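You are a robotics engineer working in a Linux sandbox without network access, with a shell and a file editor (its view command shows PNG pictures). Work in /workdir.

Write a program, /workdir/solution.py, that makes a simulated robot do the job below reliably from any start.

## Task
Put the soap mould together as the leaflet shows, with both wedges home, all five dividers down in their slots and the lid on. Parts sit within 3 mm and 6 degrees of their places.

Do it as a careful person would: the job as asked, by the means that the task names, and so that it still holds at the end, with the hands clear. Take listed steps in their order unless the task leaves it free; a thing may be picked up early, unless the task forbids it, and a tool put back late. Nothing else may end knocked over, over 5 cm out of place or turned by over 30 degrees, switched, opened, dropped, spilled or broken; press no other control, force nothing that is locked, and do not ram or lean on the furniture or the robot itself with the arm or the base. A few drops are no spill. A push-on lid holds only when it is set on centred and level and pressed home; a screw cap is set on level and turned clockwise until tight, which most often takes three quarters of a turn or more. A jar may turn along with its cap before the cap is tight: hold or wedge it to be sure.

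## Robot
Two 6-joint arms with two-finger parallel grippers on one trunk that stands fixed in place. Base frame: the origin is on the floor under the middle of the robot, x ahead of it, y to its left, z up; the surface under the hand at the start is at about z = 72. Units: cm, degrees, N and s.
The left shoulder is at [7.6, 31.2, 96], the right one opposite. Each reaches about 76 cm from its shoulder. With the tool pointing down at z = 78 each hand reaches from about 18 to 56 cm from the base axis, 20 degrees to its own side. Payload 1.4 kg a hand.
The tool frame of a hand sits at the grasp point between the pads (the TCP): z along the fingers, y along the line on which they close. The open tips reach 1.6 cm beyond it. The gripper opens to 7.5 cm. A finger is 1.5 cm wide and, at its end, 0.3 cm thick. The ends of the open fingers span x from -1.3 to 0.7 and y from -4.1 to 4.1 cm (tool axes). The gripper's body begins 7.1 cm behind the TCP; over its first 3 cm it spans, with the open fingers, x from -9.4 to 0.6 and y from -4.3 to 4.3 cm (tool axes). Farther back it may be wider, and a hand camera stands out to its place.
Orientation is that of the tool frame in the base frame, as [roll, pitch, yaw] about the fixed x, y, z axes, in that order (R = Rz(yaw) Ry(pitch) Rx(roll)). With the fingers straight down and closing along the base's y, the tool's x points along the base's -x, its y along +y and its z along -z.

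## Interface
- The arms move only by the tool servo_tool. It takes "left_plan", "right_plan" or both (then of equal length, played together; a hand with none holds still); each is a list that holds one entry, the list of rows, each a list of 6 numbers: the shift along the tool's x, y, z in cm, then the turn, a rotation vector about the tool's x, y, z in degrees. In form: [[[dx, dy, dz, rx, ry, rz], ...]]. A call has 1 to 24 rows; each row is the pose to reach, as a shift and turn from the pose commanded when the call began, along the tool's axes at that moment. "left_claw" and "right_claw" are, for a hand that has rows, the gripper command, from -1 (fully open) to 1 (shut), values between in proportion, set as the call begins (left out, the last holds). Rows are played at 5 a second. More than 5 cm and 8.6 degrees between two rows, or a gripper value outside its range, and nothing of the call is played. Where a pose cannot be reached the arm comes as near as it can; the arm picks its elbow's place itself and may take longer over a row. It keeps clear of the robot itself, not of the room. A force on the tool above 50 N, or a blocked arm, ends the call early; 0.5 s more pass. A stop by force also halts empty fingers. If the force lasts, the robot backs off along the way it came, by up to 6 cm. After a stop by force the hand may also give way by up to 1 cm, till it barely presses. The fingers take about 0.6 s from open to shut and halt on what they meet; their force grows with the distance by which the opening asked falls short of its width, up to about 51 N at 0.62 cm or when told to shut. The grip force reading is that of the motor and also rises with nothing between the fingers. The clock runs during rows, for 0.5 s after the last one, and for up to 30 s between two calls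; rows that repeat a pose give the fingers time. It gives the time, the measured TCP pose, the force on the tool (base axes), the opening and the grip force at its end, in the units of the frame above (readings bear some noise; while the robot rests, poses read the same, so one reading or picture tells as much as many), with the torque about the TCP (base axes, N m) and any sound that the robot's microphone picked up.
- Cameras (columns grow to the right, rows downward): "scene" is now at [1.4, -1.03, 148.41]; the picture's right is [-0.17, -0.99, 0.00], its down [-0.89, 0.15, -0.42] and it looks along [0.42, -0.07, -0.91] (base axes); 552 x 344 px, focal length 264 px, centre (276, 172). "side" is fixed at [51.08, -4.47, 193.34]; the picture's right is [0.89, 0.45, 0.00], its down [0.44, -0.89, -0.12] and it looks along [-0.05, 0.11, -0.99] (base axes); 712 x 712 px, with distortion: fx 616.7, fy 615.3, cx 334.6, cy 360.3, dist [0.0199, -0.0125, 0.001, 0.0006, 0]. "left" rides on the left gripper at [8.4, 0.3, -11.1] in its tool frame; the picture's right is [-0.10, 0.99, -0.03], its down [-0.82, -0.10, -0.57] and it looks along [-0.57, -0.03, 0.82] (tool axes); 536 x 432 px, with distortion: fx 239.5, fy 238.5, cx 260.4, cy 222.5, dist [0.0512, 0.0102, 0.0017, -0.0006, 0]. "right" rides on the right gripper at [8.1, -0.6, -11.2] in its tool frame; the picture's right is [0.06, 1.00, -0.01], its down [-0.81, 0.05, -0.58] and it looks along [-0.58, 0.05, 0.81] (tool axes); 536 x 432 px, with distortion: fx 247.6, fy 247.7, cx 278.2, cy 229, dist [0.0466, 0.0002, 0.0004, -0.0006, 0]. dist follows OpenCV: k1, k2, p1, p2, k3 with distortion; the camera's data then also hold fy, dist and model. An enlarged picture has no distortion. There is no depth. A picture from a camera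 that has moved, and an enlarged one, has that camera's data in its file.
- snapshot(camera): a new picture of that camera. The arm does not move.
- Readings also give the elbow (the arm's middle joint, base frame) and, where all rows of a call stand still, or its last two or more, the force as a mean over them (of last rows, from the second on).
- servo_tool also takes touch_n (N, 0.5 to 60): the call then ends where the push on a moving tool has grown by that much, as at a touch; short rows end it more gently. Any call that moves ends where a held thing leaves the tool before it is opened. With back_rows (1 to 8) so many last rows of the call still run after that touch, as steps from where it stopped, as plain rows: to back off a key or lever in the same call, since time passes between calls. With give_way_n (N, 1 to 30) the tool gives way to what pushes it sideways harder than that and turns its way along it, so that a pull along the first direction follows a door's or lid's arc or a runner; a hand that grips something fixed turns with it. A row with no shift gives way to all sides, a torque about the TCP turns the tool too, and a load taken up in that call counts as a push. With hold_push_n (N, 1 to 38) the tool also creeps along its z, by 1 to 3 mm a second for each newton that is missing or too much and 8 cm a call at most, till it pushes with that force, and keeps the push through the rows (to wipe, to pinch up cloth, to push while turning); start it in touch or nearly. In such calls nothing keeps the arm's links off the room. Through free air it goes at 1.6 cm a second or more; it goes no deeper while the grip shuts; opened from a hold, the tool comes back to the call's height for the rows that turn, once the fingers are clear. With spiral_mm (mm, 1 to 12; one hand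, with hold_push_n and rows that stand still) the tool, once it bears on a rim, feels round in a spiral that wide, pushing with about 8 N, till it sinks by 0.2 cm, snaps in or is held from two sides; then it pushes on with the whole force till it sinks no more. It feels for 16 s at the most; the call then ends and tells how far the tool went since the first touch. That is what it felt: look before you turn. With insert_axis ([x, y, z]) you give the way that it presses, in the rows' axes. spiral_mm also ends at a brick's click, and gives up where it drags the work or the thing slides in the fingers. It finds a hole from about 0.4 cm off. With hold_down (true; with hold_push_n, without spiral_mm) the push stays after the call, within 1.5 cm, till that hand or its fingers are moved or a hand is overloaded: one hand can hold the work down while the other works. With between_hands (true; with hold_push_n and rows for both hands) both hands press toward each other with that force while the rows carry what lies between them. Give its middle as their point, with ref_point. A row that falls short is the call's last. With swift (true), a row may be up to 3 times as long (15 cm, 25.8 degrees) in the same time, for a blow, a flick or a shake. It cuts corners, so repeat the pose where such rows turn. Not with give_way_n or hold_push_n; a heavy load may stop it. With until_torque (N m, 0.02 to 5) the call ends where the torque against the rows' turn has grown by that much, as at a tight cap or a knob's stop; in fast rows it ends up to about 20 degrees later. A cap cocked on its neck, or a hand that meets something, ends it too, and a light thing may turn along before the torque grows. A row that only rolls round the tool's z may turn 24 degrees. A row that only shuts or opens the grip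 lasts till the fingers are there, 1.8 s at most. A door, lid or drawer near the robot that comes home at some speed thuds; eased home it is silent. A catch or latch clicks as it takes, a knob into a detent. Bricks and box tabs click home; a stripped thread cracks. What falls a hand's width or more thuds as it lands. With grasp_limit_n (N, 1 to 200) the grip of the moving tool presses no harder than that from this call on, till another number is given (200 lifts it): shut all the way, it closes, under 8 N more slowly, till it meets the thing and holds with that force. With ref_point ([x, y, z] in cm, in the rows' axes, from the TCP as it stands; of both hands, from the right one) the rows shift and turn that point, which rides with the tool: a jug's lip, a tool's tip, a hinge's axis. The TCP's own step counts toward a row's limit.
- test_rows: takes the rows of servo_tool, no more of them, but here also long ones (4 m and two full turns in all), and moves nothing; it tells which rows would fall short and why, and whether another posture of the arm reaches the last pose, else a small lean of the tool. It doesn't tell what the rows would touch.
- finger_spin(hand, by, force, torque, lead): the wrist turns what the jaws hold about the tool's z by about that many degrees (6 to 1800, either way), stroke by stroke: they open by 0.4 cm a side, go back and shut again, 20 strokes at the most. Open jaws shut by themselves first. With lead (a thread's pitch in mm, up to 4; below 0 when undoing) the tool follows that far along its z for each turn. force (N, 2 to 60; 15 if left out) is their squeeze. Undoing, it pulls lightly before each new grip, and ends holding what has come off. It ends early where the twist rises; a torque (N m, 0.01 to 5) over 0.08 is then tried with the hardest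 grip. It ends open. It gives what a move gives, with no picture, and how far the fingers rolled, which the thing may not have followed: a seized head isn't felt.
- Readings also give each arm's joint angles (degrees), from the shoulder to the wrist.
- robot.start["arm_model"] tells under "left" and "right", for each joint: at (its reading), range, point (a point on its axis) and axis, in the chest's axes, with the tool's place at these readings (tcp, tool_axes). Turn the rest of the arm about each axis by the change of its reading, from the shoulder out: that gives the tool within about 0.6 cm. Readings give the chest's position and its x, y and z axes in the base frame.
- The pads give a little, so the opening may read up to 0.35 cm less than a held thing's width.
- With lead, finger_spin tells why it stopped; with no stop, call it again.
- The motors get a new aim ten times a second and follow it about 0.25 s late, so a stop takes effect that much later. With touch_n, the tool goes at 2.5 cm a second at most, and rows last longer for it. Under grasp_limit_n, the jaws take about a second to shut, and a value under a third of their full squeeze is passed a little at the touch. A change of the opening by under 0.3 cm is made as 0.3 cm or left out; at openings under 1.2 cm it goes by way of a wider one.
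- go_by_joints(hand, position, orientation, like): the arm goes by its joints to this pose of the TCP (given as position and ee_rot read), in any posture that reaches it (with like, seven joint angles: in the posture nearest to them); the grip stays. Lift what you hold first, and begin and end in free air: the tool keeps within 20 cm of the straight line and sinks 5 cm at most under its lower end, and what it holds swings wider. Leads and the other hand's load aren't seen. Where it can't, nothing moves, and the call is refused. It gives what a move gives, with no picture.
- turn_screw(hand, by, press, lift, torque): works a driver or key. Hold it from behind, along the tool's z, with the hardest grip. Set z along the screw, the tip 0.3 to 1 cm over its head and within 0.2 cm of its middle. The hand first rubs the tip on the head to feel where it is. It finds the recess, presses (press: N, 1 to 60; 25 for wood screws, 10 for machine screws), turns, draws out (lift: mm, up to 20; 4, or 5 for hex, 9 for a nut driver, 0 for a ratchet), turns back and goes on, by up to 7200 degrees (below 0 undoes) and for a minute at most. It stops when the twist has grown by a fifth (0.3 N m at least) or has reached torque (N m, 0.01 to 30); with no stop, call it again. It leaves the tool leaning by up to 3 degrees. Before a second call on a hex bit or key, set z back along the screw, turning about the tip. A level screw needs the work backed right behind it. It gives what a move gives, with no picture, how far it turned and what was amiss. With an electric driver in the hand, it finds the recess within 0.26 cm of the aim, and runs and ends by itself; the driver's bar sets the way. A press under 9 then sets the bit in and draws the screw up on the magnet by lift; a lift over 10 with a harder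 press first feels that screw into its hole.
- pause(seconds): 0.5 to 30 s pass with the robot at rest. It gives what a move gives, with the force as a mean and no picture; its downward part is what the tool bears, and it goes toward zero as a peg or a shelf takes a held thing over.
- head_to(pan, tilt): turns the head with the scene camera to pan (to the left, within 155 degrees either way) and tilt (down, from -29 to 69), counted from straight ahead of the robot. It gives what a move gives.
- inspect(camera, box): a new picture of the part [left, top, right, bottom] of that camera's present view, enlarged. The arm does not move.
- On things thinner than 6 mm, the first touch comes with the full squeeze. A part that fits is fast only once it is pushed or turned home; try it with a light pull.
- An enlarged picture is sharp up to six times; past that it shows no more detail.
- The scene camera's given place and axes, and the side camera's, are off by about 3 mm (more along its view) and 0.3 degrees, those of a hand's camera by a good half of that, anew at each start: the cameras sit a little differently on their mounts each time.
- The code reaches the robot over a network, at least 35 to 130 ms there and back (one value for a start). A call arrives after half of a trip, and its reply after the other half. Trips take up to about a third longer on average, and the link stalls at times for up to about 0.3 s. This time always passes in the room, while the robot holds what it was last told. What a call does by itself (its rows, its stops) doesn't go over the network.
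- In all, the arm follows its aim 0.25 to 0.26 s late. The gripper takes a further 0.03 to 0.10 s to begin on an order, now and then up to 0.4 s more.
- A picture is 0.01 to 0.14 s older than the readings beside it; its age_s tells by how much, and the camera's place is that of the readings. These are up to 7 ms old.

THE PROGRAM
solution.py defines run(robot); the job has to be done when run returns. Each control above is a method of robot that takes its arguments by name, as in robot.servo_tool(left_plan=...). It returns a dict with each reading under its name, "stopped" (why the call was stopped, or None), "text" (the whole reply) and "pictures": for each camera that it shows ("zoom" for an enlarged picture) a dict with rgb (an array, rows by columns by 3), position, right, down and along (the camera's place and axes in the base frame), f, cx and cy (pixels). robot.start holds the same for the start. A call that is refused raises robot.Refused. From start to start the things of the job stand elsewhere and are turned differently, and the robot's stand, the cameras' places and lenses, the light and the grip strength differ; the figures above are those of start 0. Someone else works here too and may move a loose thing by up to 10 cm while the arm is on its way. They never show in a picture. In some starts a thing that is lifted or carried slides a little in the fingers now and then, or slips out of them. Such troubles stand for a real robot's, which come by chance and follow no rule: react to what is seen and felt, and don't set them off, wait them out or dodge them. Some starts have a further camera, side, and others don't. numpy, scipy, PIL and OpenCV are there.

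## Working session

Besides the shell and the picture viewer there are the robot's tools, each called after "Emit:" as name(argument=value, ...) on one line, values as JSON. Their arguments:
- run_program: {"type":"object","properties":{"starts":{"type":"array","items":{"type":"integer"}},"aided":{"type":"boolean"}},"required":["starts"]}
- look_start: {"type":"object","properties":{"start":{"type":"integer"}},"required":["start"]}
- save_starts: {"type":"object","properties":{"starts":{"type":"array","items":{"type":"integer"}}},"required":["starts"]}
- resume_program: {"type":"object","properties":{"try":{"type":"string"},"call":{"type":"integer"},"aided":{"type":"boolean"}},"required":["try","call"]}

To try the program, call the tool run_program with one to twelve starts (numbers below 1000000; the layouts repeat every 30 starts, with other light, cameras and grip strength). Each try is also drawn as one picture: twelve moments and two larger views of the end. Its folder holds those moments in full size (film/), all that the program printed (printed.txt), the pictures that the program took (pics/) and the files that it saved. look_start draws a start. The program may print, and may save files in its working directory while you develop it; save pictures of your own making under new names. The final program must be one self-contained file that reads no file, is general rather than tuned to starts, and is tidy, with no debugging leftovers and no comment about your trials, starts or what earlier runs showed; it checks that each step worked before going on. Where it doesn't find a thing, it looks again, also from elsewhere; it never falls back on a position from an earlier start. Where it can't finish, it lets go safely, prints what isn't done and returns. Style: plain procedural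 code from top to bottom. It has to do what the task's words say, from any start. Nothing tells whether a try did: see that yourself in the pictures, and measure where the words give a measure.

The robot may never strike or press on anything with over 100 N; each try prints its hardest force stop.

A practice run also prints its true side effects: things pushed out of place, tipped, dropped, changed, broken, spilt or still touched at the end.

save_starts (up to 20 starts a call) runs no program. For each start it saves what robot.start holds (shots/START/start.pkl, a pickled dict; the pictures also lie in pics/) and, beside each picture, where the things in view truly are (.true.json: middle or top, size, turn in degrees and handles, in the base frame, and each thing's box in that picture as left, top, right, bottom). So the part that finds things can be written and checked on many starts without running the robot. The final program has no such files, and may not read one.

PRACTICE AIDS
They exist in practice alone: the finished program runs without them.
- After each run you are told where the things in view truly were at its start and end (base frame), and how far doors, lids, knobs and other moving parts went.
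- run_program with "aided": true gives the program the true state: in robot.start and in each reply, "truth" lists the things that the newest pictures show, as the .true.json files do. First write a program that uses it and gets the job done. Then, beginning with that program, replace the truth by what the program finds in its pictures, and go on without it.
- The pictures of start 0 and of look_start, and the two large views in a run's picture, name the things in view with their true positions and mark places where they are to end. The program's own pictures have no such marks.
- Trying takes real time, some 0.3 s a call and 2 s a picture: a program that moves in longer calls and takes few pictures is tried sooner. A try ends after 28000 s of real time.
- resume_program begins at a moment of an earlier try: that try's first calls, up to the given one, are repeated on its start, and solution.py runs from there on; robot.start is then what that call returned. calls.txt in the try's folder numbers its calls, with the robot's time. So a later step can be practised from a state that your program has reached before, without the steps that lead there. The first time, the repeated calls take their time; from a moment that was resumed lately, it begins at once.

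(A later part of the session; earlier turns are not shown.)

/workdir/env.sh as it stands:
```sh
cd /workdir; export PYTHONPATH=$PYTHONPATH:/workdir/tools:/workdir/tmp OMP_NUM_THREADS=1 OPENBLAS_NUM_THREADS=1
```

```bash
. /workdir/env.sh; cd /workdir; ls; wc -l src/*.py; cat src/p1*.py src/p2*.py
```

```text
__pycache__
build.sh
env.sh
old
pics
runs
shots
solution.py
src
start0
tmp
tools
   40 src/dev.py
   66 src/p1_geometry.py
  155 src/p2_shapes.py
   44 src/p3_kinematics.py
   70 src/p4_calibration.py
  217 src/p5_vision.py
  179 src/p6_parts.py
  138 src/p7_motion.py
  130 src/p8_survey.py
    5 src/t_survey.py
 1044 total
"""Put the soap mould together: sides, end boards, wedges, dividers, lid.

Lengths are in cm, angles in degrees, poses are 4 x 4 matrices. Unless said otherwise they
are in the mould frame: its origin is on the work board under the middle of the mould's
base, x runs along the mould to the robot's right, y away from the robot and z up.

The arms are soft and their readings are off, so every picture is first located on the
edges of the work board. That calibrates the arms, and it lets each part be measured
against its place before it is lowered and checked after it is let go.
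"""
import itertools
from types import SimpleNamespace as Record

import cv2
import numpy as np
from numpy.linalg import inv, norm
from scipy import ndimage
from scipy.spatial import ConvexHull
from scipy.spatial.transform import Rotation

X, Y, Z = np.eye(3)
job = Record()


# ---------------------------------------------------------------- poses

def pose(shift=(0, 0, 0), turn=(0, 0, 0)):
    """A pose, or a stack of poses, from shifts and rotation vectors."""
    shift, turn = np.array(np.broadcast_arrays(shift, turn), float)
    result = np.zeros(shift.shape[:-1] + (4, 4))
    axes = Rotation.from_rotvec(turn.reshape(-1, 3), degrees=True).as_matrix()
    result[..., :3, :3] = axes.reshape(shift.shape + (3,))
    result[..., :3, 3] = shift
    result[..., 3, 3] = 1
    return result


def turned(axis, angle):
    return pose(turn=np.multiply.outer(angle, axis))


def twist(step, centre):
    """The motion that turns by step[3:6] about centre and shifts by step[:3]."""
    step = np.asarray(step, float)
    return pose(centre + step[..., :3], step[..., 3:6]) @ pose(-np.asarray(centre))


def difference(a, b):
    """The shift and the turn that lead from pose b to pose a."""
    axes = a[..., :3, :3] @ np.swapaxes(b[..., :3, :3], -1, -2)
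    turn = Rotation.from_matrix(axes.reshape(-1, 3, 3)).as_rotvec(degrees=True)
    return np.concatenate([a[..., :3, 3] - b[..., :3, 3], turn.reshape(axes.shape[:-1])], -1)


def moved(frame, points):
    return points @ np.swapaxes(frame[..., :3, :3], -1, -2) + frame[..., None, :3, 3]


def unit(vectors):
    return vectors / np.maximum(norm(vectors, axis=-1, keepdims=True), 1e-9)


def grid(*ranges):
    return np.array(list(itertools.product(*ranges)), float)


# ---------------------------------------------------------------- shapes, as unions of convex pieces

def span(half, middle=0.0):
    return middle - half, middle + half


def loft(*sections):
    """A convex piece through level rectangles, each given as (x range, y range, z)."""
    return np.vstack([grid(x, y, [z]) for x, y, z in sections])


def mirrored(pieces, axis):
    return pieces + [piece * (1 - 2 * axis) for piece in pieces]


def plate(x, y, half_height, x_tip, y_tip, chamfer):
    return loft((x_tip, y_tip, -half_height), (x, y, chamfer - half_height),
                (x, y, half_height - chamfer), (x_tip, y_tip, half_height))


SLAB_TOP, FLOOR_TOP, POST_TOP = 1.44, 2.586, 4.46
END_RACKS = [(-32.88, -11.6, 0), (-27.55, -11.6, 0)]
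DIVIDER_RACKS = [(17.386 + 4.063 * i, -13.05, 0) for i in range(5)]
WEDGE_HOLDERS = [(-20.79, -11.125, 0), (-15.48, -11.125, 0)]


def board_pieces():
    """The work board with the mould's base, the racks and the label."""
    low, high = (SLAB_TOP, FLOOR_TOP), (SLAB_TOP, POST_TOP)
    pieces = [grid(span(39.55), (-21.2, 9.605), (-1.15, 0)), grid(span(7.27), (-20.45, -18.28), (-0.2, 0.03)),
              grid(span(11.6), span(8.19), (0, SLAB_TOP)), grid(span(10.72), (-3.814, 3.842), low),
              grid(span(10.72), (5.276, 7.527), low), grid(span(4.374), (-6.358, -5.255), low)]
    pieces += mirrored([grid((10.72, 11.6), (-6.358, 6.372), low), grid((8.208, 10.72), (-6.358, -5.255), low),
                        grid((4.575, 8.012), (5.276, 7.527), (FLOOR_TOP, POST_TOP)),
                        grid((4.374, 8.208), (-8.0, -6.253), high), grid((4.374, 5.05), (-6.253, -5.255), high),
                        grid((7.526, 8.208), (-6.253, -5.255), high)], X)
    pieces += mirrored(mirrored([grid((11.75, 12.46), (6.6, 9.074), (0, 0.616)),
                                 grid((10.0, 11.75), (8.35, 9.074), (0, 0.616))], X), Y)
    side_rack = mirrored([grid(span(1.143), (0.846, 1.589), (0, 1.455))], Y)
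    end_rack = mirrored([grid((0.629, 1.249), span(2.88), (0, 2.0))], X)
    divider_rack = mirrored([grid((0.183, 0.804), span(2.874), (0, 2.066))], X)
    holder = mirrored([grid((1.263, 1.823), span(0.583), (0, 2.97))], X) + [
        grid(span(1.823), (-2.305, -0.583), (0, 2.97)), grid(span(1.823), (0.583, 1.154), (0, 2.97))]
    for rack, places in ((side_rack, grid(span(7.249, -26.595), (4.349, -1.452), [0])), (end_rack, END_RACKS),
                         (divider_rack, DIVIDER_RACKS), (holder, WEDGE_HOLDERS)):
        pieces += [piece + place for place in places for piece in rack]
    return pieces


def side_pieces():
    """The slots face +y."""
    lands = [plate(x, (0.204, 0.672), 3.083, (x[0], min(x[1], 10.55)), (0.204, 0.57), 0.7)
             for x in ((0.207, 2.587), (3.0, 5.381), (5.795, 8.221), (9.473, 10.63))]
    return [plate(span(10.63), (-0.672, 0.204), 3.083, span(10.55), (-0.59, 0.204), 0.7)] + mirrored(lands, X)


def wedge_pieces():
    """The tongue points down and the head overhangs toward -y."""
    x, tongue = span(1.14), (0.344, 1.28)
    return [grid(x, span(1.28), (0.833, 2.26)),
            loft((x, tongue, 0.833), (x, tongue, -0.17), (span(1.02), (0.7, 1.156), -2.26))]


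def lid_pieces():
    angles = np.arange(16) * np.pi / 8
    knob = np.array([(1.24 * np.cos(a), 1.24 * np.sin(a), z) for a in angles for z in (1.365, 3.93)])
    return [grid(span(11.315), span(5.865), (0.55, 1.365)), knob]


def finger_pieces():
    """In the tool frame, with the pad at y = 0."""
    sections = [((-0.6, 0.6), (0, 0.3), 1.6), ((-2.9, 0.6), (0, 0.85), -0.9), ((-5.2, 0.6), (0, 1.9), -3.3),
                ((-9.4, 0.6), (0, 2.5), -5.0), ((-9.4, 0.6), (0, 2.5), -6.8)]
    return [loft(a, b) for a, b in zip(sections, sections[1:])]


def palm_pieces():
    """Slides, motor, camera bracket and camera, in the tool frame."""
    return [grid((-9.4, 0.7), span(4.7), (-8.5, -6)), grid((-8.5, -1.3), span(3.2), (-20, -8.5)),
            grid((-1.3, 7), span(1.5), (-13, -11.6)), grid((7, 10.4), span(2.2), (-13.6, -10.2))]


def inside(planes, points, margin=0.0):
    depth = np.tensordot(points, planes[..., :3], (-1, -1)) + planes[..., 3]
    return (depth.max(-1) < margin).any(-1)


def solid(pieces, step):
    """Bounding planes, points on the edges (rim) and points on the faces (skin) of a union."""
    rng = np.random.default_rng(0)
    planes, rim, skin = [], [], []
    for corners in pieces:
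        hull = ConvexHull(corners)
        faces = np.unique(hull.equations.round(6) + 0.0, axis=0)
        planes.append(faces)
        on_face = np.abs(corners @ faces[:, :3].T + faces[:, 3]) < 1e-3
        for a, b in itertools.combinations(range(len(faces)), 2):
            ends = corners[on_face[:, a] & on_face[:, b]]
            if len(ends) == 2:
                run = ends[1] - ends[0]
                count = max(1, round(norm(run) / step))
                rim += [(ends[0] + run * (i + 0.5) / count, run, faces[a, :3], faces[b, :3]) for i in range(count)]
        for triangle, face in zip(corners[hull.simplices], hull.equations):
            area = norm(np.cross(*(triangle[1:] - triangle[0]))) / 2
            count = int(area / (2 * step) ** 2 + rng.random())
            skin += [(point, face[:3]) for point in rng.dirichlet([1, 1, 1], count) @ triangle]
    planes = np.array([np.resize(faces, (max(map(len, planes)), 4)) for faces in planes])
    rim, skin = np.array(rim), np.array(skin)
    # An edge of a piece is an edge of the union if none or two of the three sectors beside it are filled.
    points, _, a, b = rim.transpose(1, 0, 2)
    cosine = (a * b).sum(1, keepdims=True)
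    sectors = (a - unit(b - cosine * a), b - unit(a - cosine * b), a + b)
    rim = rng.permutation(rim[sum(inside(planes, points + 0.01 * s) for s in sectors) % 2 == 0])
    skin = rng.permutation(skin[~inside(planes, skin[:, 0] + 0.01 * skin[:, 1])])
    return Record(pieces=pieces, planes=planes, rim=rim[:, 0], runs=rim[:, 1], flanks=rim[:, 2:],
                  skin=skin[:, 0], facing=skin[:, 1])


def stretch(shape, scale):
    shape.pieces = [piece * scale for piece in shape.pieces]
    shape.planes = shape.planes / np.append(scale, 1)
    shape.rim, shape.skin = shape.rim * scale, shape.skin * scale


def make_shapes():
    job.shapes = {
        "board": solid(board_pieces(), 0.5),
        "side": solid(side_pieces(), 0.35),
        "end board": solid([plate(span(4.29), span(0.576), 2.52, span(4.1), span(0.49), 0.33)], 0.3),
        "divider": solid([plate(span(4.3), span(0.14), 2.52, span(4.13), span(0.09), 0.4)], 0.3),
        "wedge": solid(wedge_pieces(), 0.2),
        "lid": solid(lid_pieces(), 0.6),
    }
    job.scale = np.ones(3)
    job.fingers = [solid([piece * [1, side, 1] for piece in finger_pieces()], 0.5) for side in (-1, 1)]
    job.palm = solid(palm_pieces(), 1.5)
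    job.links = [solid([grid(span(5), span(5), (-4, length + 4))], 4) for length in (UPPER_ARM, FOREARM, WRIST)]


def hand_bodies(tool, opening):
    """A body is a shape with its pose."""
    fingers = [(shape, tool @ pose(side * opening / 2 * Y)) for shape, side in zip(job.fingers, (-1, 1))]
    return fingers + [(job.palm, tool)]


def body(part):
    return job.shapes[part.kind], part.pose


def scenery(*left_out):
    """The board and all known parts but the given ones."""
    parts = [part for part in job.parts if not any(part is other for other in left_out)]
    return [(job.shapes["board"], np.eye(4))] + [body(part) for part in parts]
```

```bash
. /workdir/env.sh; cd /workdir; cat src/p3*.py src/p4*.py src/p5*.py
```

```text
# ---------------------------------------------------------------- arm kinematics

UPPER_ARM, FOREARM, WRIST = 26.4, 25.23, 7.4
TOOL_FROM_WRIST = np.array([4.4, 0, 16.63])
# Azimuth, shoulder, bend of the elbow, and the wrist's pitch, yaw and roll.
JOINT_LOW = np.array([-110, -60, 12, -88, -88, -118])
JOINT_HIGH = np.array([110, 116, 150, 88, 88, 118])


def link_frames(arm, joints):
    """Upper arm, forearm, wrist and tool in the robot's frame."""
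    q = np.moveaxis(joints, -1, 0)
    upper = pose(arm.shoulder) @ turned(Z, q[0]) @ pose(2 * X) @ turned(Y, q[1])
    fore = upper @ pose(UPPER_ARM * Z) @ turned(Y, q[2])
    wrist = fore @ pose(FOREARM * Z) @ turned(Y, q[3] + 13.76)
    tool = wrist @ pose(WRIST * Z) @ turned(X, -q[4]) @ turned(Z, q[5]) @ pose(TOOL_FROM_WRIST)
    return upper, fore, wrist, tool


def forward(arm, joints):
    return link_frames(arm, joints)[-1]


def inverse(arm, tool):
    """Joint angles for tool poses in the robot's frame; out of reach the elbow's bend is 0."""
    z = tool[..., :3, 2]
    wrist = tool[..., :3, 3] - tool[..., :3, :3] @ TOOL_FROM_WRIST - arm.shoulder
    ahead = unit(wrist * [1, 1, 0])
    across = np.cross(Z, ahead)
    yaw = (z * across).sum(-1)
    link = unit(z - yaw[..., None] * across)
    end = wrist - WRIST * link
    out, up = (end * ahead).sum(-1) - 2, end[..., 2]
    cosine = (out ** 2 + up ** 2 - UPPER_ARM ** 2 - FOREARM ** 2) / (2 * UPPER_ARM * FOREARM)
    bend = np.arccos(np.clip(cosine, -1, 1))
    shoulder = np.arctan2(out, up) - np.arctan2(FOREARM * np.sin(bend), UPPER_ARM + FOREARM * np.cos(bend))
    pitch = np.arctan2(-link[..., 2], (link * ahead).sum(-1)) + np.radians(90 - 13.76) - shoulder - bend
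    unrolled = np.cross(across, link)
    x = tool[..., :3, 0]
    roll = np.arctan2((np.cross(unrolled, x) * z).sum(-1), (unrolled * x).sum(-1))
    azimuth = np.arctan2(wrist[..., 1], wrist[..., 0])
    return np.degrees(np.stack([azimuth, shoulder, bend, pitch, np.arcsin(np.clip(yaw, -1, 1)), roll], -1))


# ---------------------------------------------------------------- calibration
# job.model holds: the mould frame's place and yaw in the robot's frame, an error of the shapes'
# scale, the scene camera's error, and for each arm its joint offsets, joint gains and camera error.

ARM_SPREAD = [3.0] * 6 + [0.018] * 6 + [0.08] * 3 + [0.17] * 3
MODEL_SPREAD = np.array([1e3] * 4 + [0.03] + [0.3, 0.3, 0.6, 0.3, 0.3, 0.3] + 2 * ARM_SPREAD)
USUAL_JOINTS = np.array([0, 40, 65, 40, 0, 0])


def mould_frame(model):
    return pose(model[..., :3], model[..., 3:4] * Z)


def joint_errors(arm, joints, model):
    terms = model[..., arm.terms]
    return terms[..., :6] + terms[..., 6:12] * (joints - USUAL_JOINTS)


def tool_at(arm, joints, model=None):
    """Where the tool truly is when the joints read like this."""
    model = job.model if model is None else model
    return inv(mould_frame(model)) @ forward(arm, joints + joint_errors(arm, joints, model))


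def joints_for(arm, tool):
    """What the joints read when the tool truly is here."""
    true = inverse(arm, mould_frame(job.model) @ tool)
    return true - joint_errors(arm, true, job.model)


def camera_at(camera, reading, model):
    if camera == "scene":
        return inv(mould_frame(model)) @ reading @ pose(model[..., 5:8], model[..., 8:11])
    arm = job.arms[camera]
    error = model[..., arm.terms][..., 12:]
    return tool_at(arm, reading, model) @ arm.mount @ pose(error[..., :3], error[..., 3:])


def calibrate():
    """Fit job.model to all camera poses that were measured on the board."""
    for _ in range(3):
        models = job.model + np.vstack([0 * job.model, 1e-4 * np.eye(len(job.model))])[:, None]
        errors = []
        for fix in job.fixes:
            measured = pose(fix.pose[:3, 3] * models[..., 4:5]) @ fix.pose
            ahead = pose(fix.depth * Z)
            error = difference(camera_at(fix.camera, fix.reading, models) @ ahead, measured @ ahead)[:, 0]
            error /= [0.06 + 0.003 * fix.depth] * 3 + [0.25] * 3
            errors.append(error / (1 + (error[0] ** 2).sum() / 25) ** 0.25)
        errors = np.hstack(errors + [models[:, 0] / MODEL_SPREAD])
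        job.model = job.model - np.linalg.lstsq((errors[1:] - errors[0]).T / 1e-4, errors[0], rcond=None)[0]


def rescale(views, taller):
    """Give the shapes the scale that calibration found, and stretch them upward."""
    factor = 1 + job.model[4]
    job.model[4] = 0
    scale = factor * np.array([1, 1, 1 + taller])
    job.scale = job.scale * scale
    for shape in job.shapes.values():
        stretch(shape, scale)
    for item in job.fixes + views:
        item.pose = pose(item.pose[:3, 3] * (factor - 1)) @ item.pose


def tool_now(arm):
    """arm.trim is what the hand's last picture showed beyond the calibration."""
    return arm.trim @ tool_at(arm, arm.joints)


# ---------------------------------------------------------------- pictures and edges

def given_pose(picture):
    axes = np.column_stack([picture["right"], picture["down"], picture["along"]])
    return pose(picture["position"], Rotation.from_matrix(axes).as_rotvec(degrees=True))


def project(view, points):
    local = (points - view.pose[:3, 3]) @ view.pose[:3, :3]
    return local[..., :2] / np.maximum(local[..., 2:], 1e-3) * view.f + view.centre


def in_frame(view, pixels, border=4):
    return ((pixels > border) & (pixels < view.size - 1 - border)).all(-1)


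def lookup(image, pixels):
    """Interpolated values at an (n, m, 2) array of pixels."""
    chunks = np.array_split(pixels.astype(np.float32), 1 + len(pixels) // 30000)
    return np.concatenate([cv2.remap(image, c, None, cv2.INTER_LINEAR, borderMode=cv2.BORDER_REPLICATE) for c in chunks])


def camera_now(camera):
    if camera == "scene":
        return job.head_trim @ camera_at(camera, job.head, job.model)
    arm = job.arms[camera]
    return arm.trim @ camera_at(camera, arm.joints, job.model)


def photograph(camera, target=None, radius=None):
    """An undistorted view that is filled by a ball around target; None if that is out of sight."""
    lens = job.robot.start["pictures"][camera]
    size = np.array(lens["rgb"].shape[1::-1])
    view = Record(camera=camera, target=target, pose=camera_now(camera), size=size,
                  f=lens["f"], centre=np.array([lens["cx"], lens["cy"]]))
    middle = half = size / 2
    if target is not None:
        middle = project(view, target)
        if not in_frame(view, middle):
            return None
        depth = (target - view.pose[:3, 3]) @ view.pose[:3, 2]
        half = size / 2 * np.clip(2 * view.f * radius / depth / size[1], 1 / 6, 1)
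        middle = np.clip(middle, half, size - half)
    picture = job.robot.inspect(camera=camera, box=[*map(float, middle - half), *map(float, middle + half)])["pictures"]["zoom"]
    view.f, view.centre = picture["f"], np.array([picture["cx"], picture["cy"]]) - 0.5
    view.size = np.array(picture["rgb"].shape[1::-1])
    view.image = np.log(cv2.GaussianBlur(picture["rgb"].astype(np.float32), (0, 0), 0.8) + 20)
    if camera == "scene":
        view.reading = job.head = given_pose(picture)
    else:
        arm = job.arms[camera]
        view.reading = arm.joints = inverse(arm, given_pose(picture) @ inv(arm.given_mount))
    view.pose = camera_now(camera)
    view.robot = [(shape, inv(view.pose) @ frame) for shape, frame in robot_bodies()]
    view.tints = {}
    return view


def robot_bodies():
    bodies = []
    for arm in job.arms.values():
        bodies += hand_bodies(tool_now(arm), arm.opening)
        bodies += [(shape, inv(mould_frame(job.model)) @ frame) for shape, frame in zip(job.links, link_frames(arm, arm.joints))]
    return bodies


def in_sight(view, points, bodies):
    """Indices of the points that are in the picture and hidden neither by the bodies nor by the robot."""
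    kept = np.flatnonzero(in_frame(view, project(view, points)))
    screens = [(shape, view.pose @ frame, 0.1) for shape, frame in view.robot] + [(*b, -0.004) for b in bodies]
    for shape, frame, margin in screens:
        back = inv(frame)
        local, eye = moved(back, points[kept]), (back @ view.pose)[:3, 3]
        centres = np.array([piece.mean(0) for piece in shape.pieces])
        radii = np.array([norm(piece - piece.mean(0), axis=1).max() for piece in shape.pieces]) + 0.2
        along = unit(local - eye) @ (centres - eye).T
        at_eye = shape.planes @ np.append(eye, 1) - margin
        ray, piece = np.nonzero((((centres - eye) ** 2).sum(1) - along ** 2 < radii ** 2) & (at_eye.max(1) > 1.5))
        planes = shape.planes[piece]
        start = np.einsum("nfk,nk->nf", planes[..., :3], local[ray]) + planes[..., 3] - margin
        slope = at_eye[piece] - start
        cut = -start / np.where(np.abs(slope) < 1e-9, 1e-9, slope)
        enter, leave = np.where(slope < 0, cut, 0).max(1, initial=0), np.where(slope >= 0, cut, 1).min(1, initial=1)
        kept = np.delete(kept, ray[enter < leave])
    return kept


def outline(view, bodies, others, most=900):
    """Points on the edges of the bodies that should show in the view, with the edges' directions."""
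    points, runs = [], []
    for shape, frame in bodies:
        ray = unit((inv(frame) @ view.pose)[:3, 3] - shape.rim)
        sharp = (shape.flanks[:, 0] * shape.flanks[:, 1]).sum(1) < 0.85
        contour = (shape.flanks * ray[:, None]).sum(2).prod(1) < 0
        shown = (sharp | contour) & (np.abs((unit(shape.runs) * ray).sum(1)) < 0.97)
        points.append(moved(frame, shape.rim[shown]))
        runs.append(unit(shape.runs[shown]) @ frame[:3, :3].T)
    points, runs = np.vstack(points), np.vstack(runs)
    kept = job.rng.permutation(in_sight(view, points, bodies + others))[:most]
    return points[kept], runs[kept]


def cross_sections(view, points, runs, centre, spread, least):
    """Edge strength along a line across each edge point, and how a step of the pose shifts the point on it."""
    pixels = project(view, points)
    along = unit(project(view, points + 0.01 * runs) - pixels)
    across = along[:, ::-1] * [-1, 1]
    nudges = [X, Y, Z] + [np.cross(np.radians(axis), points - centre) for axis in (X, Y, Z)] + [points * Z]
    slope = np.stack([((project(view, points + 1e-3 * n) - pixels) * across).sum(1) * 1e3 for n in nudges], 1) * spread
    reach = int(np.clip(3 * np.percentile(norm(slope, axis=1), 70), least, 48))
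    line = pixels[:, None] + np.arange(-reach - 1, reach + 2)[:, None] * across[:, None]
    logs = sum(lookup(view.image, line + k * along[:, None]) for k in (-2.25, -0.75, 0.75, 2.25)) / 4
    depth = (points - view.pose[:3, 3]) @ view.pose[:3, 2]
    return Record(slope=slope, reach=reach, noise=np.hypot(0.5, 0.015 * view.f / depth),
                  contrast=norm(logs[:, 2:] - logs[:, :-2], axis=2),
                  step=norm(np.exp(logs[:, 2:]) - np.exp(logs[:, :-2]), axis=2))


def coarse_step(sections):
    """A cross-entropy search for the step, in units of the spread, that puts most points on edges."""
    mean, root = np.zeros(7), 1.3 * np.eye(7)
    for fineness in (9, 12, 16, 22, 30, 45):
        trials = mean + job.rng.normal(size=(1200, 7)) @ root.T
        score, count = 0, 0
        for s in sections:
            strength, width = np.minimum(s.contrast[:400] / 0.25, 1), max(s.reach / fineness, 0.6)
            ridges = ndimage.gaussian_filter1d(strength, width) - 0.8 * ndimage.gaussian_filter1d(strength, 3 * width)
            ridges[:, [0, -1]] = 0
            index = np.clip(trials @ s.slope[:400].T + s.reach + 0.5, 0, 2 * s.reach).astype(int)
            score = score + ridges[np.arange(len(ridges)), index].sum(1)
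            count += len(ridges)
        best = trials[np.argsort(0.001 * (trials ** 2).sum(1) - score / count)[:40]]
        mean, root = best.mean(0), np.linalg.cholesky(1.2 * np.cov(best.T))
    return best[:8].mean(0)


def fine_step(sections, offset):
    """Least squares on the nearest edges. Gives the step and, for each view, which points found an edge."""
    step = np.zeros(7)
    for window in (3.5, 3, 2.5, 2, 2):
        matrix, vector, found = np.eye(7), -offset - step, []
        for s in sections:
            before, at, after = s.step[:, :-2], s.step[:, 1:-1], s.step[:, 2:]
            peak = (at >= before) & (at > after)
            place = np.arange(1 - s.reach, s.reach) + peak * (before - after) / np.minimum(2 * (before - 2 * at + after), -1e-6)
            miss = (place - (s.slope @ step)[:, None]) / s.noise[:, None]
            trust = peak * np.clip((s.contrast[:, 1:-1] - 0.03) / 0.17, 0, 1) * np.exp(-0.5 * (miss / window) ** 2)
            miss, trust = miss[np.arange(len(miss)), trust.argmax(1)], trust.max(1)
            slope = s.slope / s.noise[:, None]
            matrix += 0.3 * (slope.T * trust) @ slope
            vector += 0.3 * (slope.T * trust) @ miss
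            found.append((trust > 0.1) & (np.abs(miss) < 1.7))
        step += np.linalg.solve(matrix, vector)
    return step, found, np.sqrt(np.diag(inv(matrix)))


def align(views, bodies, others, centre, shift, turn, taller=1e-6):
    """The motion that lays the bodies' edges on the edges in the views.

    shift, turn and taller tell how far off the bodies may be. share is the part of the edge
    points that then lie on an edge, and doubt what remains open about shift and turn.
    """
    spread = np.concatenate([shift * np.ones(3), turn * np.ones(3), [taller]])
    total = np.zeros(7)
    seen = []
    for width in (1, 0.3, 0, 0):
        motion = twist(total * spread, centre)
        if width:
            placed = [(shape, motion @ frame) for shape, frame in bodies]
            seen = [(view, *outline(view, placed, others), motion) for view in views]
        sections = [cross_sections(view, moved(motion @ inv(then), points) * (1 + total[6] * spread[6] * Z), runs,
                                   centre, spread * (width or 1e-3), 6)
                    for view, points, runs, then in seen if len(points) > 5]
        if not sections:
            return Record(motion=np.eye(4), share=0.0, shares=[], count=0, taller=0.0, doubt=spread[:6])
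        if width:
            total += width * coarse_step(sections)
        else:
            for s in sections:
                s.slope *= 1e3
            step, found, doubt = fine_step(sections, total)
            total += step
    return Record(motion=twist(total * spread, centre), share=np.concatenate(found).mean(), shares=[f.mean() for f in found],
                  count=sum(map(len, found)), taller=total[6] * spread[6], doubt=(doubt * spread)[:6])


def locate(view, target, shift, turn, *left_out):
    """Correct the view's pose on the scenery; tells whether that worked."""
    loose = [body(part) for part in left_out if part is not None]
    expected, best = view.pose, None
    for attempt in range(12 if shift > 1 else 3):
        view.pose = twist(min(attempt, 1) * np.repeat([shift, turn], 3) * job.rng.normal(size=6), target) @ expected
        fit = align([view], scenery(*left_out), loose, target, shift, turn)
        if best is None or fit.share > best.share:
            best, found = fit, inv(fit.motion) @ view.pose
        if best.share > 0.65:
            break
    view.share, view.count, view.doubt = best.share, best.count, best.doubt
    good = best.share > 0.42 and best.count > 40
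    view.pose = found if good else expected
    return good


def learn_from(view, target):
    """Calibrate with a located view, and keep what calibration doesn't explain as the camera's trim."""
    depth = norm(target - view.pose[:3, 3])
    repeats = [fix for fix in job.fixes if fix.camera == view.camera and np.abs(fix.reading - view.reading).max() < 3]
    if not repeats and view.doubt[3:].max() < 0.2:
        job.fixes.append(Record(camera=view.camera, reading=view.reading, pose=view.pose, depth=depth))
        calibrate()
    trim = view.pose @ inv(camera_at(view.camera, view.reading, job.model))
    if view.camera == "scene":
        job.head_trim = trim
    else:
        job.arms[view.camera].trim = trim
```

```bash
. /workdir/env.sh; cd /workdir; cat src/p6*.py src/p7*.py
```

```text
# ---------------------------------------------------------------- finding parts

COUNTS = {"side": 2, "lid": 1, "end board": 2, "wedge": 2, "divider": 5}
# Log odds of pale wood, dark, brown wood, white and red, from log R/G, log G/B and log G against the board's.
COLOUR_SLOPES = np.array([(0, 0, 0), (50, -68, -3), (83, -4, 9), (0, -49, 0.5), (115, -35, 10)])
COLOUR_LEVELS = np.array([0, -7.5, -5, -4, -14.5])
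COLOURS = {"side": 2, "lid": 2, "end board": 2, "divider": 3, "wedge": 4}


def tint(view, kind):
    """For each pixel, how likely it has the colour of this kind of part."""
    if not view.tints:
        skin = job.shapes["board"].skin
        skin = skin[np.abs(skin[:, 2]) < 0.01]
        skin = skin[in_sight(view, skin, scenery())]
        if len(skin) > 15:
            board = np.median(lookup(view.image, project(view, skin)[:, None]), axis=(0, 1))
        else:
            board = np.percentile(view.image[::8, ::8], 90, axis=(0, 1))
        slopes = COLOUR_SLOPES @ [(1, -1, 0), (0, 1, -1), (0, 1, 0)]
        odds = np.tensordot(slopes.astype(np.float32), view.image, (1, 2))
        odds += (COLOUR_LEVELS - slopes @ board)[:, None, None]
        odds = np.exp(odds - odds.max(0))
        view.tints = dict(enumerate(odds / odds.sum(0)))
    return view.tints[COLOURS[kind]]


def rests(kind):
    """The poses in which a part can lie on a level top, with its origin above the top's."""
    corners = np.vstack(job.shapes[kind].pieces)
    turns = {"lid": [(0, 0, 0)],
             "side": [(0, 0, 0), (90, 0, 0), (-90, 0, 0)],
             "wedge": [(0, 0, 0), (0, 90, 0), (0, -90, 0), (-90, 0, 0), (57, 0, 0), (180, 0, 0)]}
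    frames = pose(turn=turns.get(kind, [(0, 0, 0), (90, 0, 0)]))
    frames[:, 2, 3] = -moved(frames, corners)[..., 2].min(1)
    return frames


def silhouettes(view, bodies):
    mask = np.zeros(view.size[::-1], np.uint8)
    for shape, frame in bodies:
        for corners in shape.pieces:
            corners = moved(frame, corners)
            if ((corners - view.pose[:3, 3]) @ view.pose[:3, 2]).min() > 3:
                cv2.fillConvexPoly(mask, cv2.convexHull(np.rint(project(view, corners)).astype(np.int32)), 1)
    return cv2.dilate(mask, np.ones((3, 3))) > 0


def clues(view, kind, known):
    """The colour that known parts don't explain, and the distance to edges of each of twelve directions."""
    hand = silhouettes(view, [(shape, view.pose @ frame) for shape, frame in view.robot])
    colour = np.where(silhouettes(view, known) | hand, 0.25, tint(view, kind))
    if "edges" not in view.tints:
        dx, dy = cv2.Sobel(view.image, -1, 1, 0), cv2.Sobel(view.image, -1, 0, 1)
        edges = cv2.Canny((500 * dx).astype(np.int16), (500 * dy).astype(np.int16), 90, 180, L2gradient=True) > 0
        angle = np.degrees(np.arctan2(-2 * (dx * dy).sum(2), (dy * dy - dx * dx).sum(2))) / 2
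        far = [~edges | (np.abs((angle - middle + 90) % 180 - 90) > 16) for middle in np.arange(7.5, 180, 15)]
        view.tints["edges"] = np.array([cv2.distanceTransform(f.astype(np.uint8), cv2.DIST_L2, 3).clip(0, 250) for f in far], np.uint8)
    return Record(view=view, colour=colour, clear=np.float32(~hand), distance=view.tints["edges"],
                  scale=view.f / norm(view.target - view.pose[:3, 3]))


def rough_match(clue, shape, frames, blur):
    """For each pose, sums and counts of: colour on the faces, a fall of colour across the contour, edges on edges."""
    view, n = clue.view, 72
    lens = np.array([(view.f, 0, view.centre[0], 0), (0, view.f, view.centre[1], 0), (0, 0, 1, 0)]) @ inv(view.pose)
    matrix = (lens @ frames).astype(np.float32).transpose(1, 0, 2)
    x, y, depth = matrix[..., :3] @ np.float32(np.vstack([shape.rim[:n], shape.skin[:24]])).T + matrix[..., 3:]
    x, y = x / np.maximum(depth, 1), y / np.maximum(depth, 1)
    clear, colour, fall_x, fall_y = cv2.remap(clue.maps, x, y, cv2.INTER_NEAREST).transpose(2, 0, 1)
    x, y, flanks = x[:, :n], y[:, :n], shape.flanks[:n].transpose(1, 0, 2)
    dx, dy, dz = matrix[..., :3] @ np.float32(np.cross(*flanks)).T
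    angle = np.arctan2(dy - y * dz, dx - x * dz)
    eye = np.einsum("nij,ni->nj", frames[:, :3, :3], view.pose[:3, 3] - frames[:, :3, 3])
    a, b = (np.float32(eye @ flank.T > (flank * shape.rim[:n]).sum(1)) for flank in flanks)
    contour = (a - b) * clear[:, :n]
    edge = np.abs(contour) + a * b * clear[:, :n] * (flanks.prod(0).sum(1) < 0.85)
    distance = clue.distance[(angle * (12 / np.pi) + 12).astype(int) % 12,
                             y.clip(0, view.size[1] - 1).astype(int), x.clip(0, view.size[0] - 1).astype(int)]
    terms = (colour[:, n:] * clear[:, n:], contour * (fall_y[:, :n] * np.cos(angle) - fall_x[:, :n] * np.sin(angle)),
             edge * np.maximum(1 - distance / np.float32(1.5 + 1.5 * blur * clue.scale), 0), clear[:, n:], np.abs(contour), edge)
    return np.array([term.sum(1) for term in terms])


def likely_poses(kind, evidence, near):
    """Random poses, mostly of rest, that lie where all views show the part's colour."""
    low, high = np.maximum((-47, -28, -1), near[:3] - near[3]), np.minimum((47, 22, 11), near[:3] + near[3])
    spots = low + 0.5 * np.moveaxis(np.indices(np.maximum(2 * (high - low), 1).astype(int)), 0, -1)
    votes, seen = 0, 0
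    for clue in evidence:
        pixels = np.float32(project(clue.view, spots.reshape(len(spots), -1, 3)))
        votes += cv2.remap(cv2.dilate(clue.colour, np.ones((5, 5))) * clue.clear, pixels, None, cv2.INTER_NEAREST)
        seen += cv2.remap(clue.clear, pixels, None, cv2.INTER_NEAREST)
    volume = (votes / (seen + 0.5)).reshape(spots.shape[:3]) * (height_map([])[cells(spots)] < 0)
    count, rng, lying = 60000, job.rng, rests(kind)
    weight = volume.astype(float).ravel() ** 5 + 1e-9
    middles = spots.reshape(-1, 3)[rng.choice(len(weight), count, p=weight / weight.sum())] + rng.normal(0, 0.3, (count, 3))
    frames = turned(Z, rng.uniform(0, 360, count)) @ lying[rng.integers(-1, len(lying), count).clip(0)]
    frames[:, :2, 3] = middles[:, :2]
    frames[1::6, 2, 3] = middles[1::6, 2]
    if kind != "lid":
        frames[::3] = pose(middles[::3], Rotation.random(count // 3, rng).as_rotvec(degrees=True))
    probes = moved(frames, job.shapes[kind].skin[:20] * 0.95)
    inner = ndimage.map_coordinates(volume, (2 * (probes - low)).T, order=0).mean(0)
    return frames[np.argsort(-inner - rng.uniform(0, 0.25 * inner.max(), count))[:5000]]


def rough_search(kind, views, known, near):
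    """A few distinct poses that fit the views, bred from likely ones."""
    shape, evidence = job.shapes[kind], [clues(view, kind, known) for view in views]
    frames = likely_poses(kind, evidence, near)
    radius = norm(shape.rim, axis=1).mean()
    for blur, keep, rounds in ((0.5, 120, 5), (0.25, 40, 6), (0.1, 10, 7)):
        showing = [in_frame(view, project(view, frames[:, :3, 3])).mean() for view in views]
        active = [clue for clue, share in zip(evidence, showing) if share >= 0.1 * max(showing)]
        for clue in active:
            soft = cv2.GaussianBlur(clue.colour, (0, 0), blur * clue.scale) * np.float32(-2.5 * blur * clue.scale)
            clue.maps = np.dstack([clue.clear, clue.colour, *np.gradient(soft)[::-1]])
        trials = frames[:, None]
        for done in range(rounds + 1):
            sums = sum(rough_match(clue, shape, trials.reshape(-1, 4, 4), blur) for clue in active)
            score = ([0.5, 1, 1] @ (sums[:3] / (sums[3:] + 15))).reshape(trials.shape[:2])
            frames = trials[np.arange(len(trials)), score.argmax(1)][np.argsort(-score.max(1))]
            if not done:
                frames = distinct(frames, shape, keep, 2 * blur)
            steps = job.rng.normal(size=(len(frames), 8 + 400 // keep, 6)) * np.repeat([blur, np.degrees(blur / radius)], 3)
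            steps[:, ::2] *= [1, 1, 0, 0, 0, 1]
            steps[:, 0] = 0
            trials = twist(steps, frames[:, None, :3, 3]) @ frames[:, None]
    return distinct(frames, shape, 3, 0.5)


def distinct(frames, shape, count, apart):
    """The first so many poses that differ from each other."""
    marks = moved(frames[:20 * count], shape.rim[:8])
    kept, free = [], np.ones(len(marks), bool)
    while free.any() and len(kept) < count:
        kept.append(free.argmax())
        free &= norm(marks - marks[kept[-1]], axis=-1).max(1) > apart
    return frames[kept]


def overlap(part, others, depth=0.12):
    """The share of the part that lies inside other bodies."""
    shape = job.shapes[part.kind]
    points = moved(part.pose, shape.skin[:150] - depth * shape.facing[:150])
    return np.any([inside(other.planes, moved(inv(frame), points)) for other, frame in others], 0).mean()


def refit(part, views, shift, turn):
    """The part as the views show it, starting from its pose, with a quality from about 0 to 1."""
    others = scenery(part)
    views = [view for view in views if in_frame(view, project(view, moved(part.pose, job.shapes[part.kind].rim[:20]))).any()]
    fit = align(views, [body(part)], others, part.pose[:3, 3], shift, turn)
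    fit.kind, fit.pose = part.kind, fit.motion @ part.pose
    skin = moved(fit.pose, job.shapes[part.kind].skin[:120])
    colours = [np.zeros(1)]
    for view in views:
        shown = in_sight(view, skin, others + [body(fit)])
        colours.append(lookup(tint(view, part.kind), project(view, skin)[:, None])[shown, 0])
    fit.colour = np.concatenate(colours).mean()
    fit.quality = fit.share * min(1, 0.3 + fit.colour * 1.4) - overlap(fit, others)
    return fit


def hunt(kind, views, near=(0, 0, 0, 99)):
    """Look for one more part of this kind within near[3] of near[:3]; adds it to job.parts."""
    frames = rough_search(kind, views, scenery()[1:], np.array(near, float))
    fits = [refit(Record(kind=kind, pose=frame), views, 0.15, 2) for frame in frames]
    best = max(fits, key=lambda fit: fit.quality)
    for angle in {"side": [180], "wedge": [90, 180, 270]}.get(kind, []):
        fits.append(refit(Record(kind=kind, pose=best.pose @ turned(Z, angle)), views, 0.15, 2))
    best = max(fits, key=lambda fit: fit.quality)
    if best.quality < 0.45:
        return None
    job.parts.append(Record(kind=kind, pose=best.pose, quality=best.quality, place=None))
    return job.parts[-1]


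# ---------------------------------------------------------------- room to move in

CELL = 0.2
MAP_CORNER, MAP_SIZE = np.array([-52.0, -34.0]), np.array([520, 300])
TALL_THINGS = 30


def cells(points):
    index = np.clip(((points[..., :2] - MAP_CORNER) / CELL + 0.5).astype(int), 0, MAP_SIZE - 1)
    return index[..., 0], index[..., 1]


def height_map(bodies):
    """Top heights over the table. The leaflet and other tall things stand beside and behind the board."""
    x, y = MAP_CORNER[:, None, None] + CELL * np.indices(MAP_SIZE)
    beyond = ((np.abs(x) > 45 * job.scale[0]) & (y > -32)) | (y > 22) | ((y > 13) & (x < -15))
    heights = np.where(beyond, TALL_THINGS, -1.1)
    for shape, frame in bodies:
        for corners, planes in zip(shape.pieces, shape.planes @ inv(frame)):
            i, j = cells(moved(frame, corners))
            window = np.s_[i.min():i.max() + 1, j.min():j.max() + 1]
            rise = np.where(np.abs(planes[:, 2]) < 1e-4, 1e-4, planes[:, 2])
            slack = CELL / 2 * norm(planes[:, :2], axis=1) - planes[:, 3]
            z = (slack - x[window][..., None] * planes[:, 0] - y[window][..., None] * planes[:, 1]) / rise
            top, bottom = z[..., rise > 0].min(-1), z[..., rise < 0].max(-1)
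            heights[window] = np.maximum(heights[window], np.where(top >= bottom, top, -9))
    return heights


def hand_points(opening):
    return np.vstack([moved(frame, np.vstack([shape.rim, shape.skin, *shape.pieces]))
                      for shape, frame in hand_bodies(np.eye(4), opening)])


def strain(joints):
    """A cost that grows toward the joints' limits and is endless at them."""
    margin = np.minimum(joints - JOINT_LOW, JOINT_HIGH - joints)
    return np.where(margin.min(-1) > 3, 4 * np.exp(-np.abs(margin) / [4, 4, 6, 4, 8, 4]).sum(-1), np.inf)


# ---------------------------------------------------------------- moving

OPEN = 7.5


def read_pose(reply, name):
    turn = Rotation.from_euler("xyz", reply[name + "_ee_rot"], degrees=True).as_rotvec(degrees=True)
    return pose(reply[name + "_position"], turn)


def take_readings(reply):
    for arm in job.arms.values():
        arm.joints = inverse(arm, read_pose(reply, arm.name))
        arm.opening = reply[arm.name + "_opening"]
        arm.force = np.array(reply[arm.name + "_wrist_force"])


def play(arm, path, opening=None, **options):
    """Send the arm through a path of joint readings; tells whether it ran to the end.

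    arm.sag is how far the command has to lead the readings.
    """
    path = np.vstack([arm.command, np.clip(np.array(path) + arm.sag, JOINT_LOW - 4 * np.eye(6)[2], JOINT_HIGH)])
    tools = forward(arm, path)
    steps = difference(tools[1:], tools[:-1])
    splits = 1 + np.maximum(norm(steps[:, :3], axis=1) / 4.2, norm(steps[:, 3:], axis=1) / 7.8).astype(int)
    path = np.vstack([np.linspace(a, b, n + 1)[1:] for a, b, n in zip(path, path[1:], splits)])
    if opening is not None:
        options[arm.name + "_claw"] = float(np.clip(1 - 2 * opening / OPEN, -1, 1))
    for chunk in np.array_split(path, 1 + (len(path) - 1) // 22):
        rows = difference(inv(forward(arm, arm.command)) @ forward(arm, chunk), np.eye(4))
        reply = job.robot.servo_tool(**{arm.name + "_plan": [rows.tolist()]}, **options)
        take_readings(reply)
        if reply["stopped"]:
            arm.command = arm.joints + arm.sag
            arm.aim = tool_now(arm)
            return False
        arm.command = chunk[-1]
    return True


def paced(arm, corners, speed):
    """Rows along a polyline of joint readings, easing in and out; speed is in cm a row."""
    fine = np.vstack([np.linspace(a, b, 20) for a, b in zip(corners, corners[1:])])
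    tools = forward(arm, fine)
    steps = difference(tools[1:], tools[:-1])
    rows = np.cumsum([0, *np.maximum(norm(steps[:, :3], axis=1) / speed, norm(steps[:, 3:], axis=1) / 7.5)])
    count = int(rows[-1]) + 3
    pace = np.minimum(np.minimum(np.arange(1, count + 1), np.arange(count, 0, -1)), 3)
    marks = np.append(np.cumsum(pace) / pace.sum(), 1) * rows[-1]
    return np.column_stack([np.interp(marks, rows, joint) for joint in fine.T])


def travel(arm, goal, opening=None):
    """Bring the tool to goal through the air, on a short path that stays above everything."""
    ends = np.array([arm.command - arm.sag, joints_for(arm, goal)])
    points = np.vstack([hand_points(arm.opening)[::4], hand_points(opening or arm.opening)[1::4]])
    if arm.held is not None:
        points = np.vstack([points, moved(arm.hold, job.shapes[arm.held.kind].rim[:150])])
    heights = ndimage.maximum_filter(height_map(scenery(arm.held)), 17)
    mean = np.array([[0.8, 0.2], [0.2, 0.8]]) @ ends
    scatter = np.tile(np.abs(ends[1] - ends[0]) * 0.15 + [3, 8, 8, 5, 3, 0], (2, 1))
    share = np.linspace(0, 1, 8, endpoint=False)[:, None]
    for _ in range(4):
        vias = mean + scatter * job.rng.normal(size=(70, 2, 6))
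        vias[0] = mean
        corners = np.concatenate([np.tile(ends[0], (70, 1, 1)), np.clip(vias, JOINT_LOW + 4, JOINT_HIGH - 4),
                                  np.tile(ends[1], (70, 1, 1))], 1)
        paths = (corners[:, :-1, None] * (1 - share) + corners[:, 1:, None] * share).reshape(70, -1, 6)
        tools = tool_at(arm, np.concatenate([paths, corners[:, -1:]], 1))
        swept = moved(tools, points)
        gap = (swept[..., 2] - heights[cells(swept)]).min(-1)
        steps = norm(np.diff(swept[:, :, ::20], axis=1), axis=-1).max(-1)
        close = np.maximum(3.0 - np.minimum(gap[:, 1:], gap[:, :-1]), 0)
        order = np.argsort((steps * (1 + 2 * close ** 2)).sum(1))
        mean, scatter = vias[order[0]], 0.6 * scatter
    arm.trim, arm.aim = np.eye(4), goal
    return play(arm, paced(arm, corners[order[0]], 4 if arm.held is None else 3), opening)


def line(start, end, speed):
    """Tool poses along a straight line, without the first."""
    step = difference(end, start)
    count = 1 + int(max(norm(step[:3]) / speed, norm(step[3:]) / (4 * speed)))
    return twist(np.arange(1, count + 1)[:, None] / count * step, start[:3, 3]) @ start


def glide(arm, *goals, speed=1.0, opening=None, **options):
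    """Move the tool along straight lines through the goals."""
    tools = np.concatenate([line(a, b, speed) for a, b in zip((arm.aim, *goals), (*goals, goals[-1]))])
    arm.aim = goals[-1]
    return play(arm, joints_for(arm, inv(arm.trim) @ tools), opening, **options)


def raised(frame, height):
    return pose(height * Z) @ frame
```

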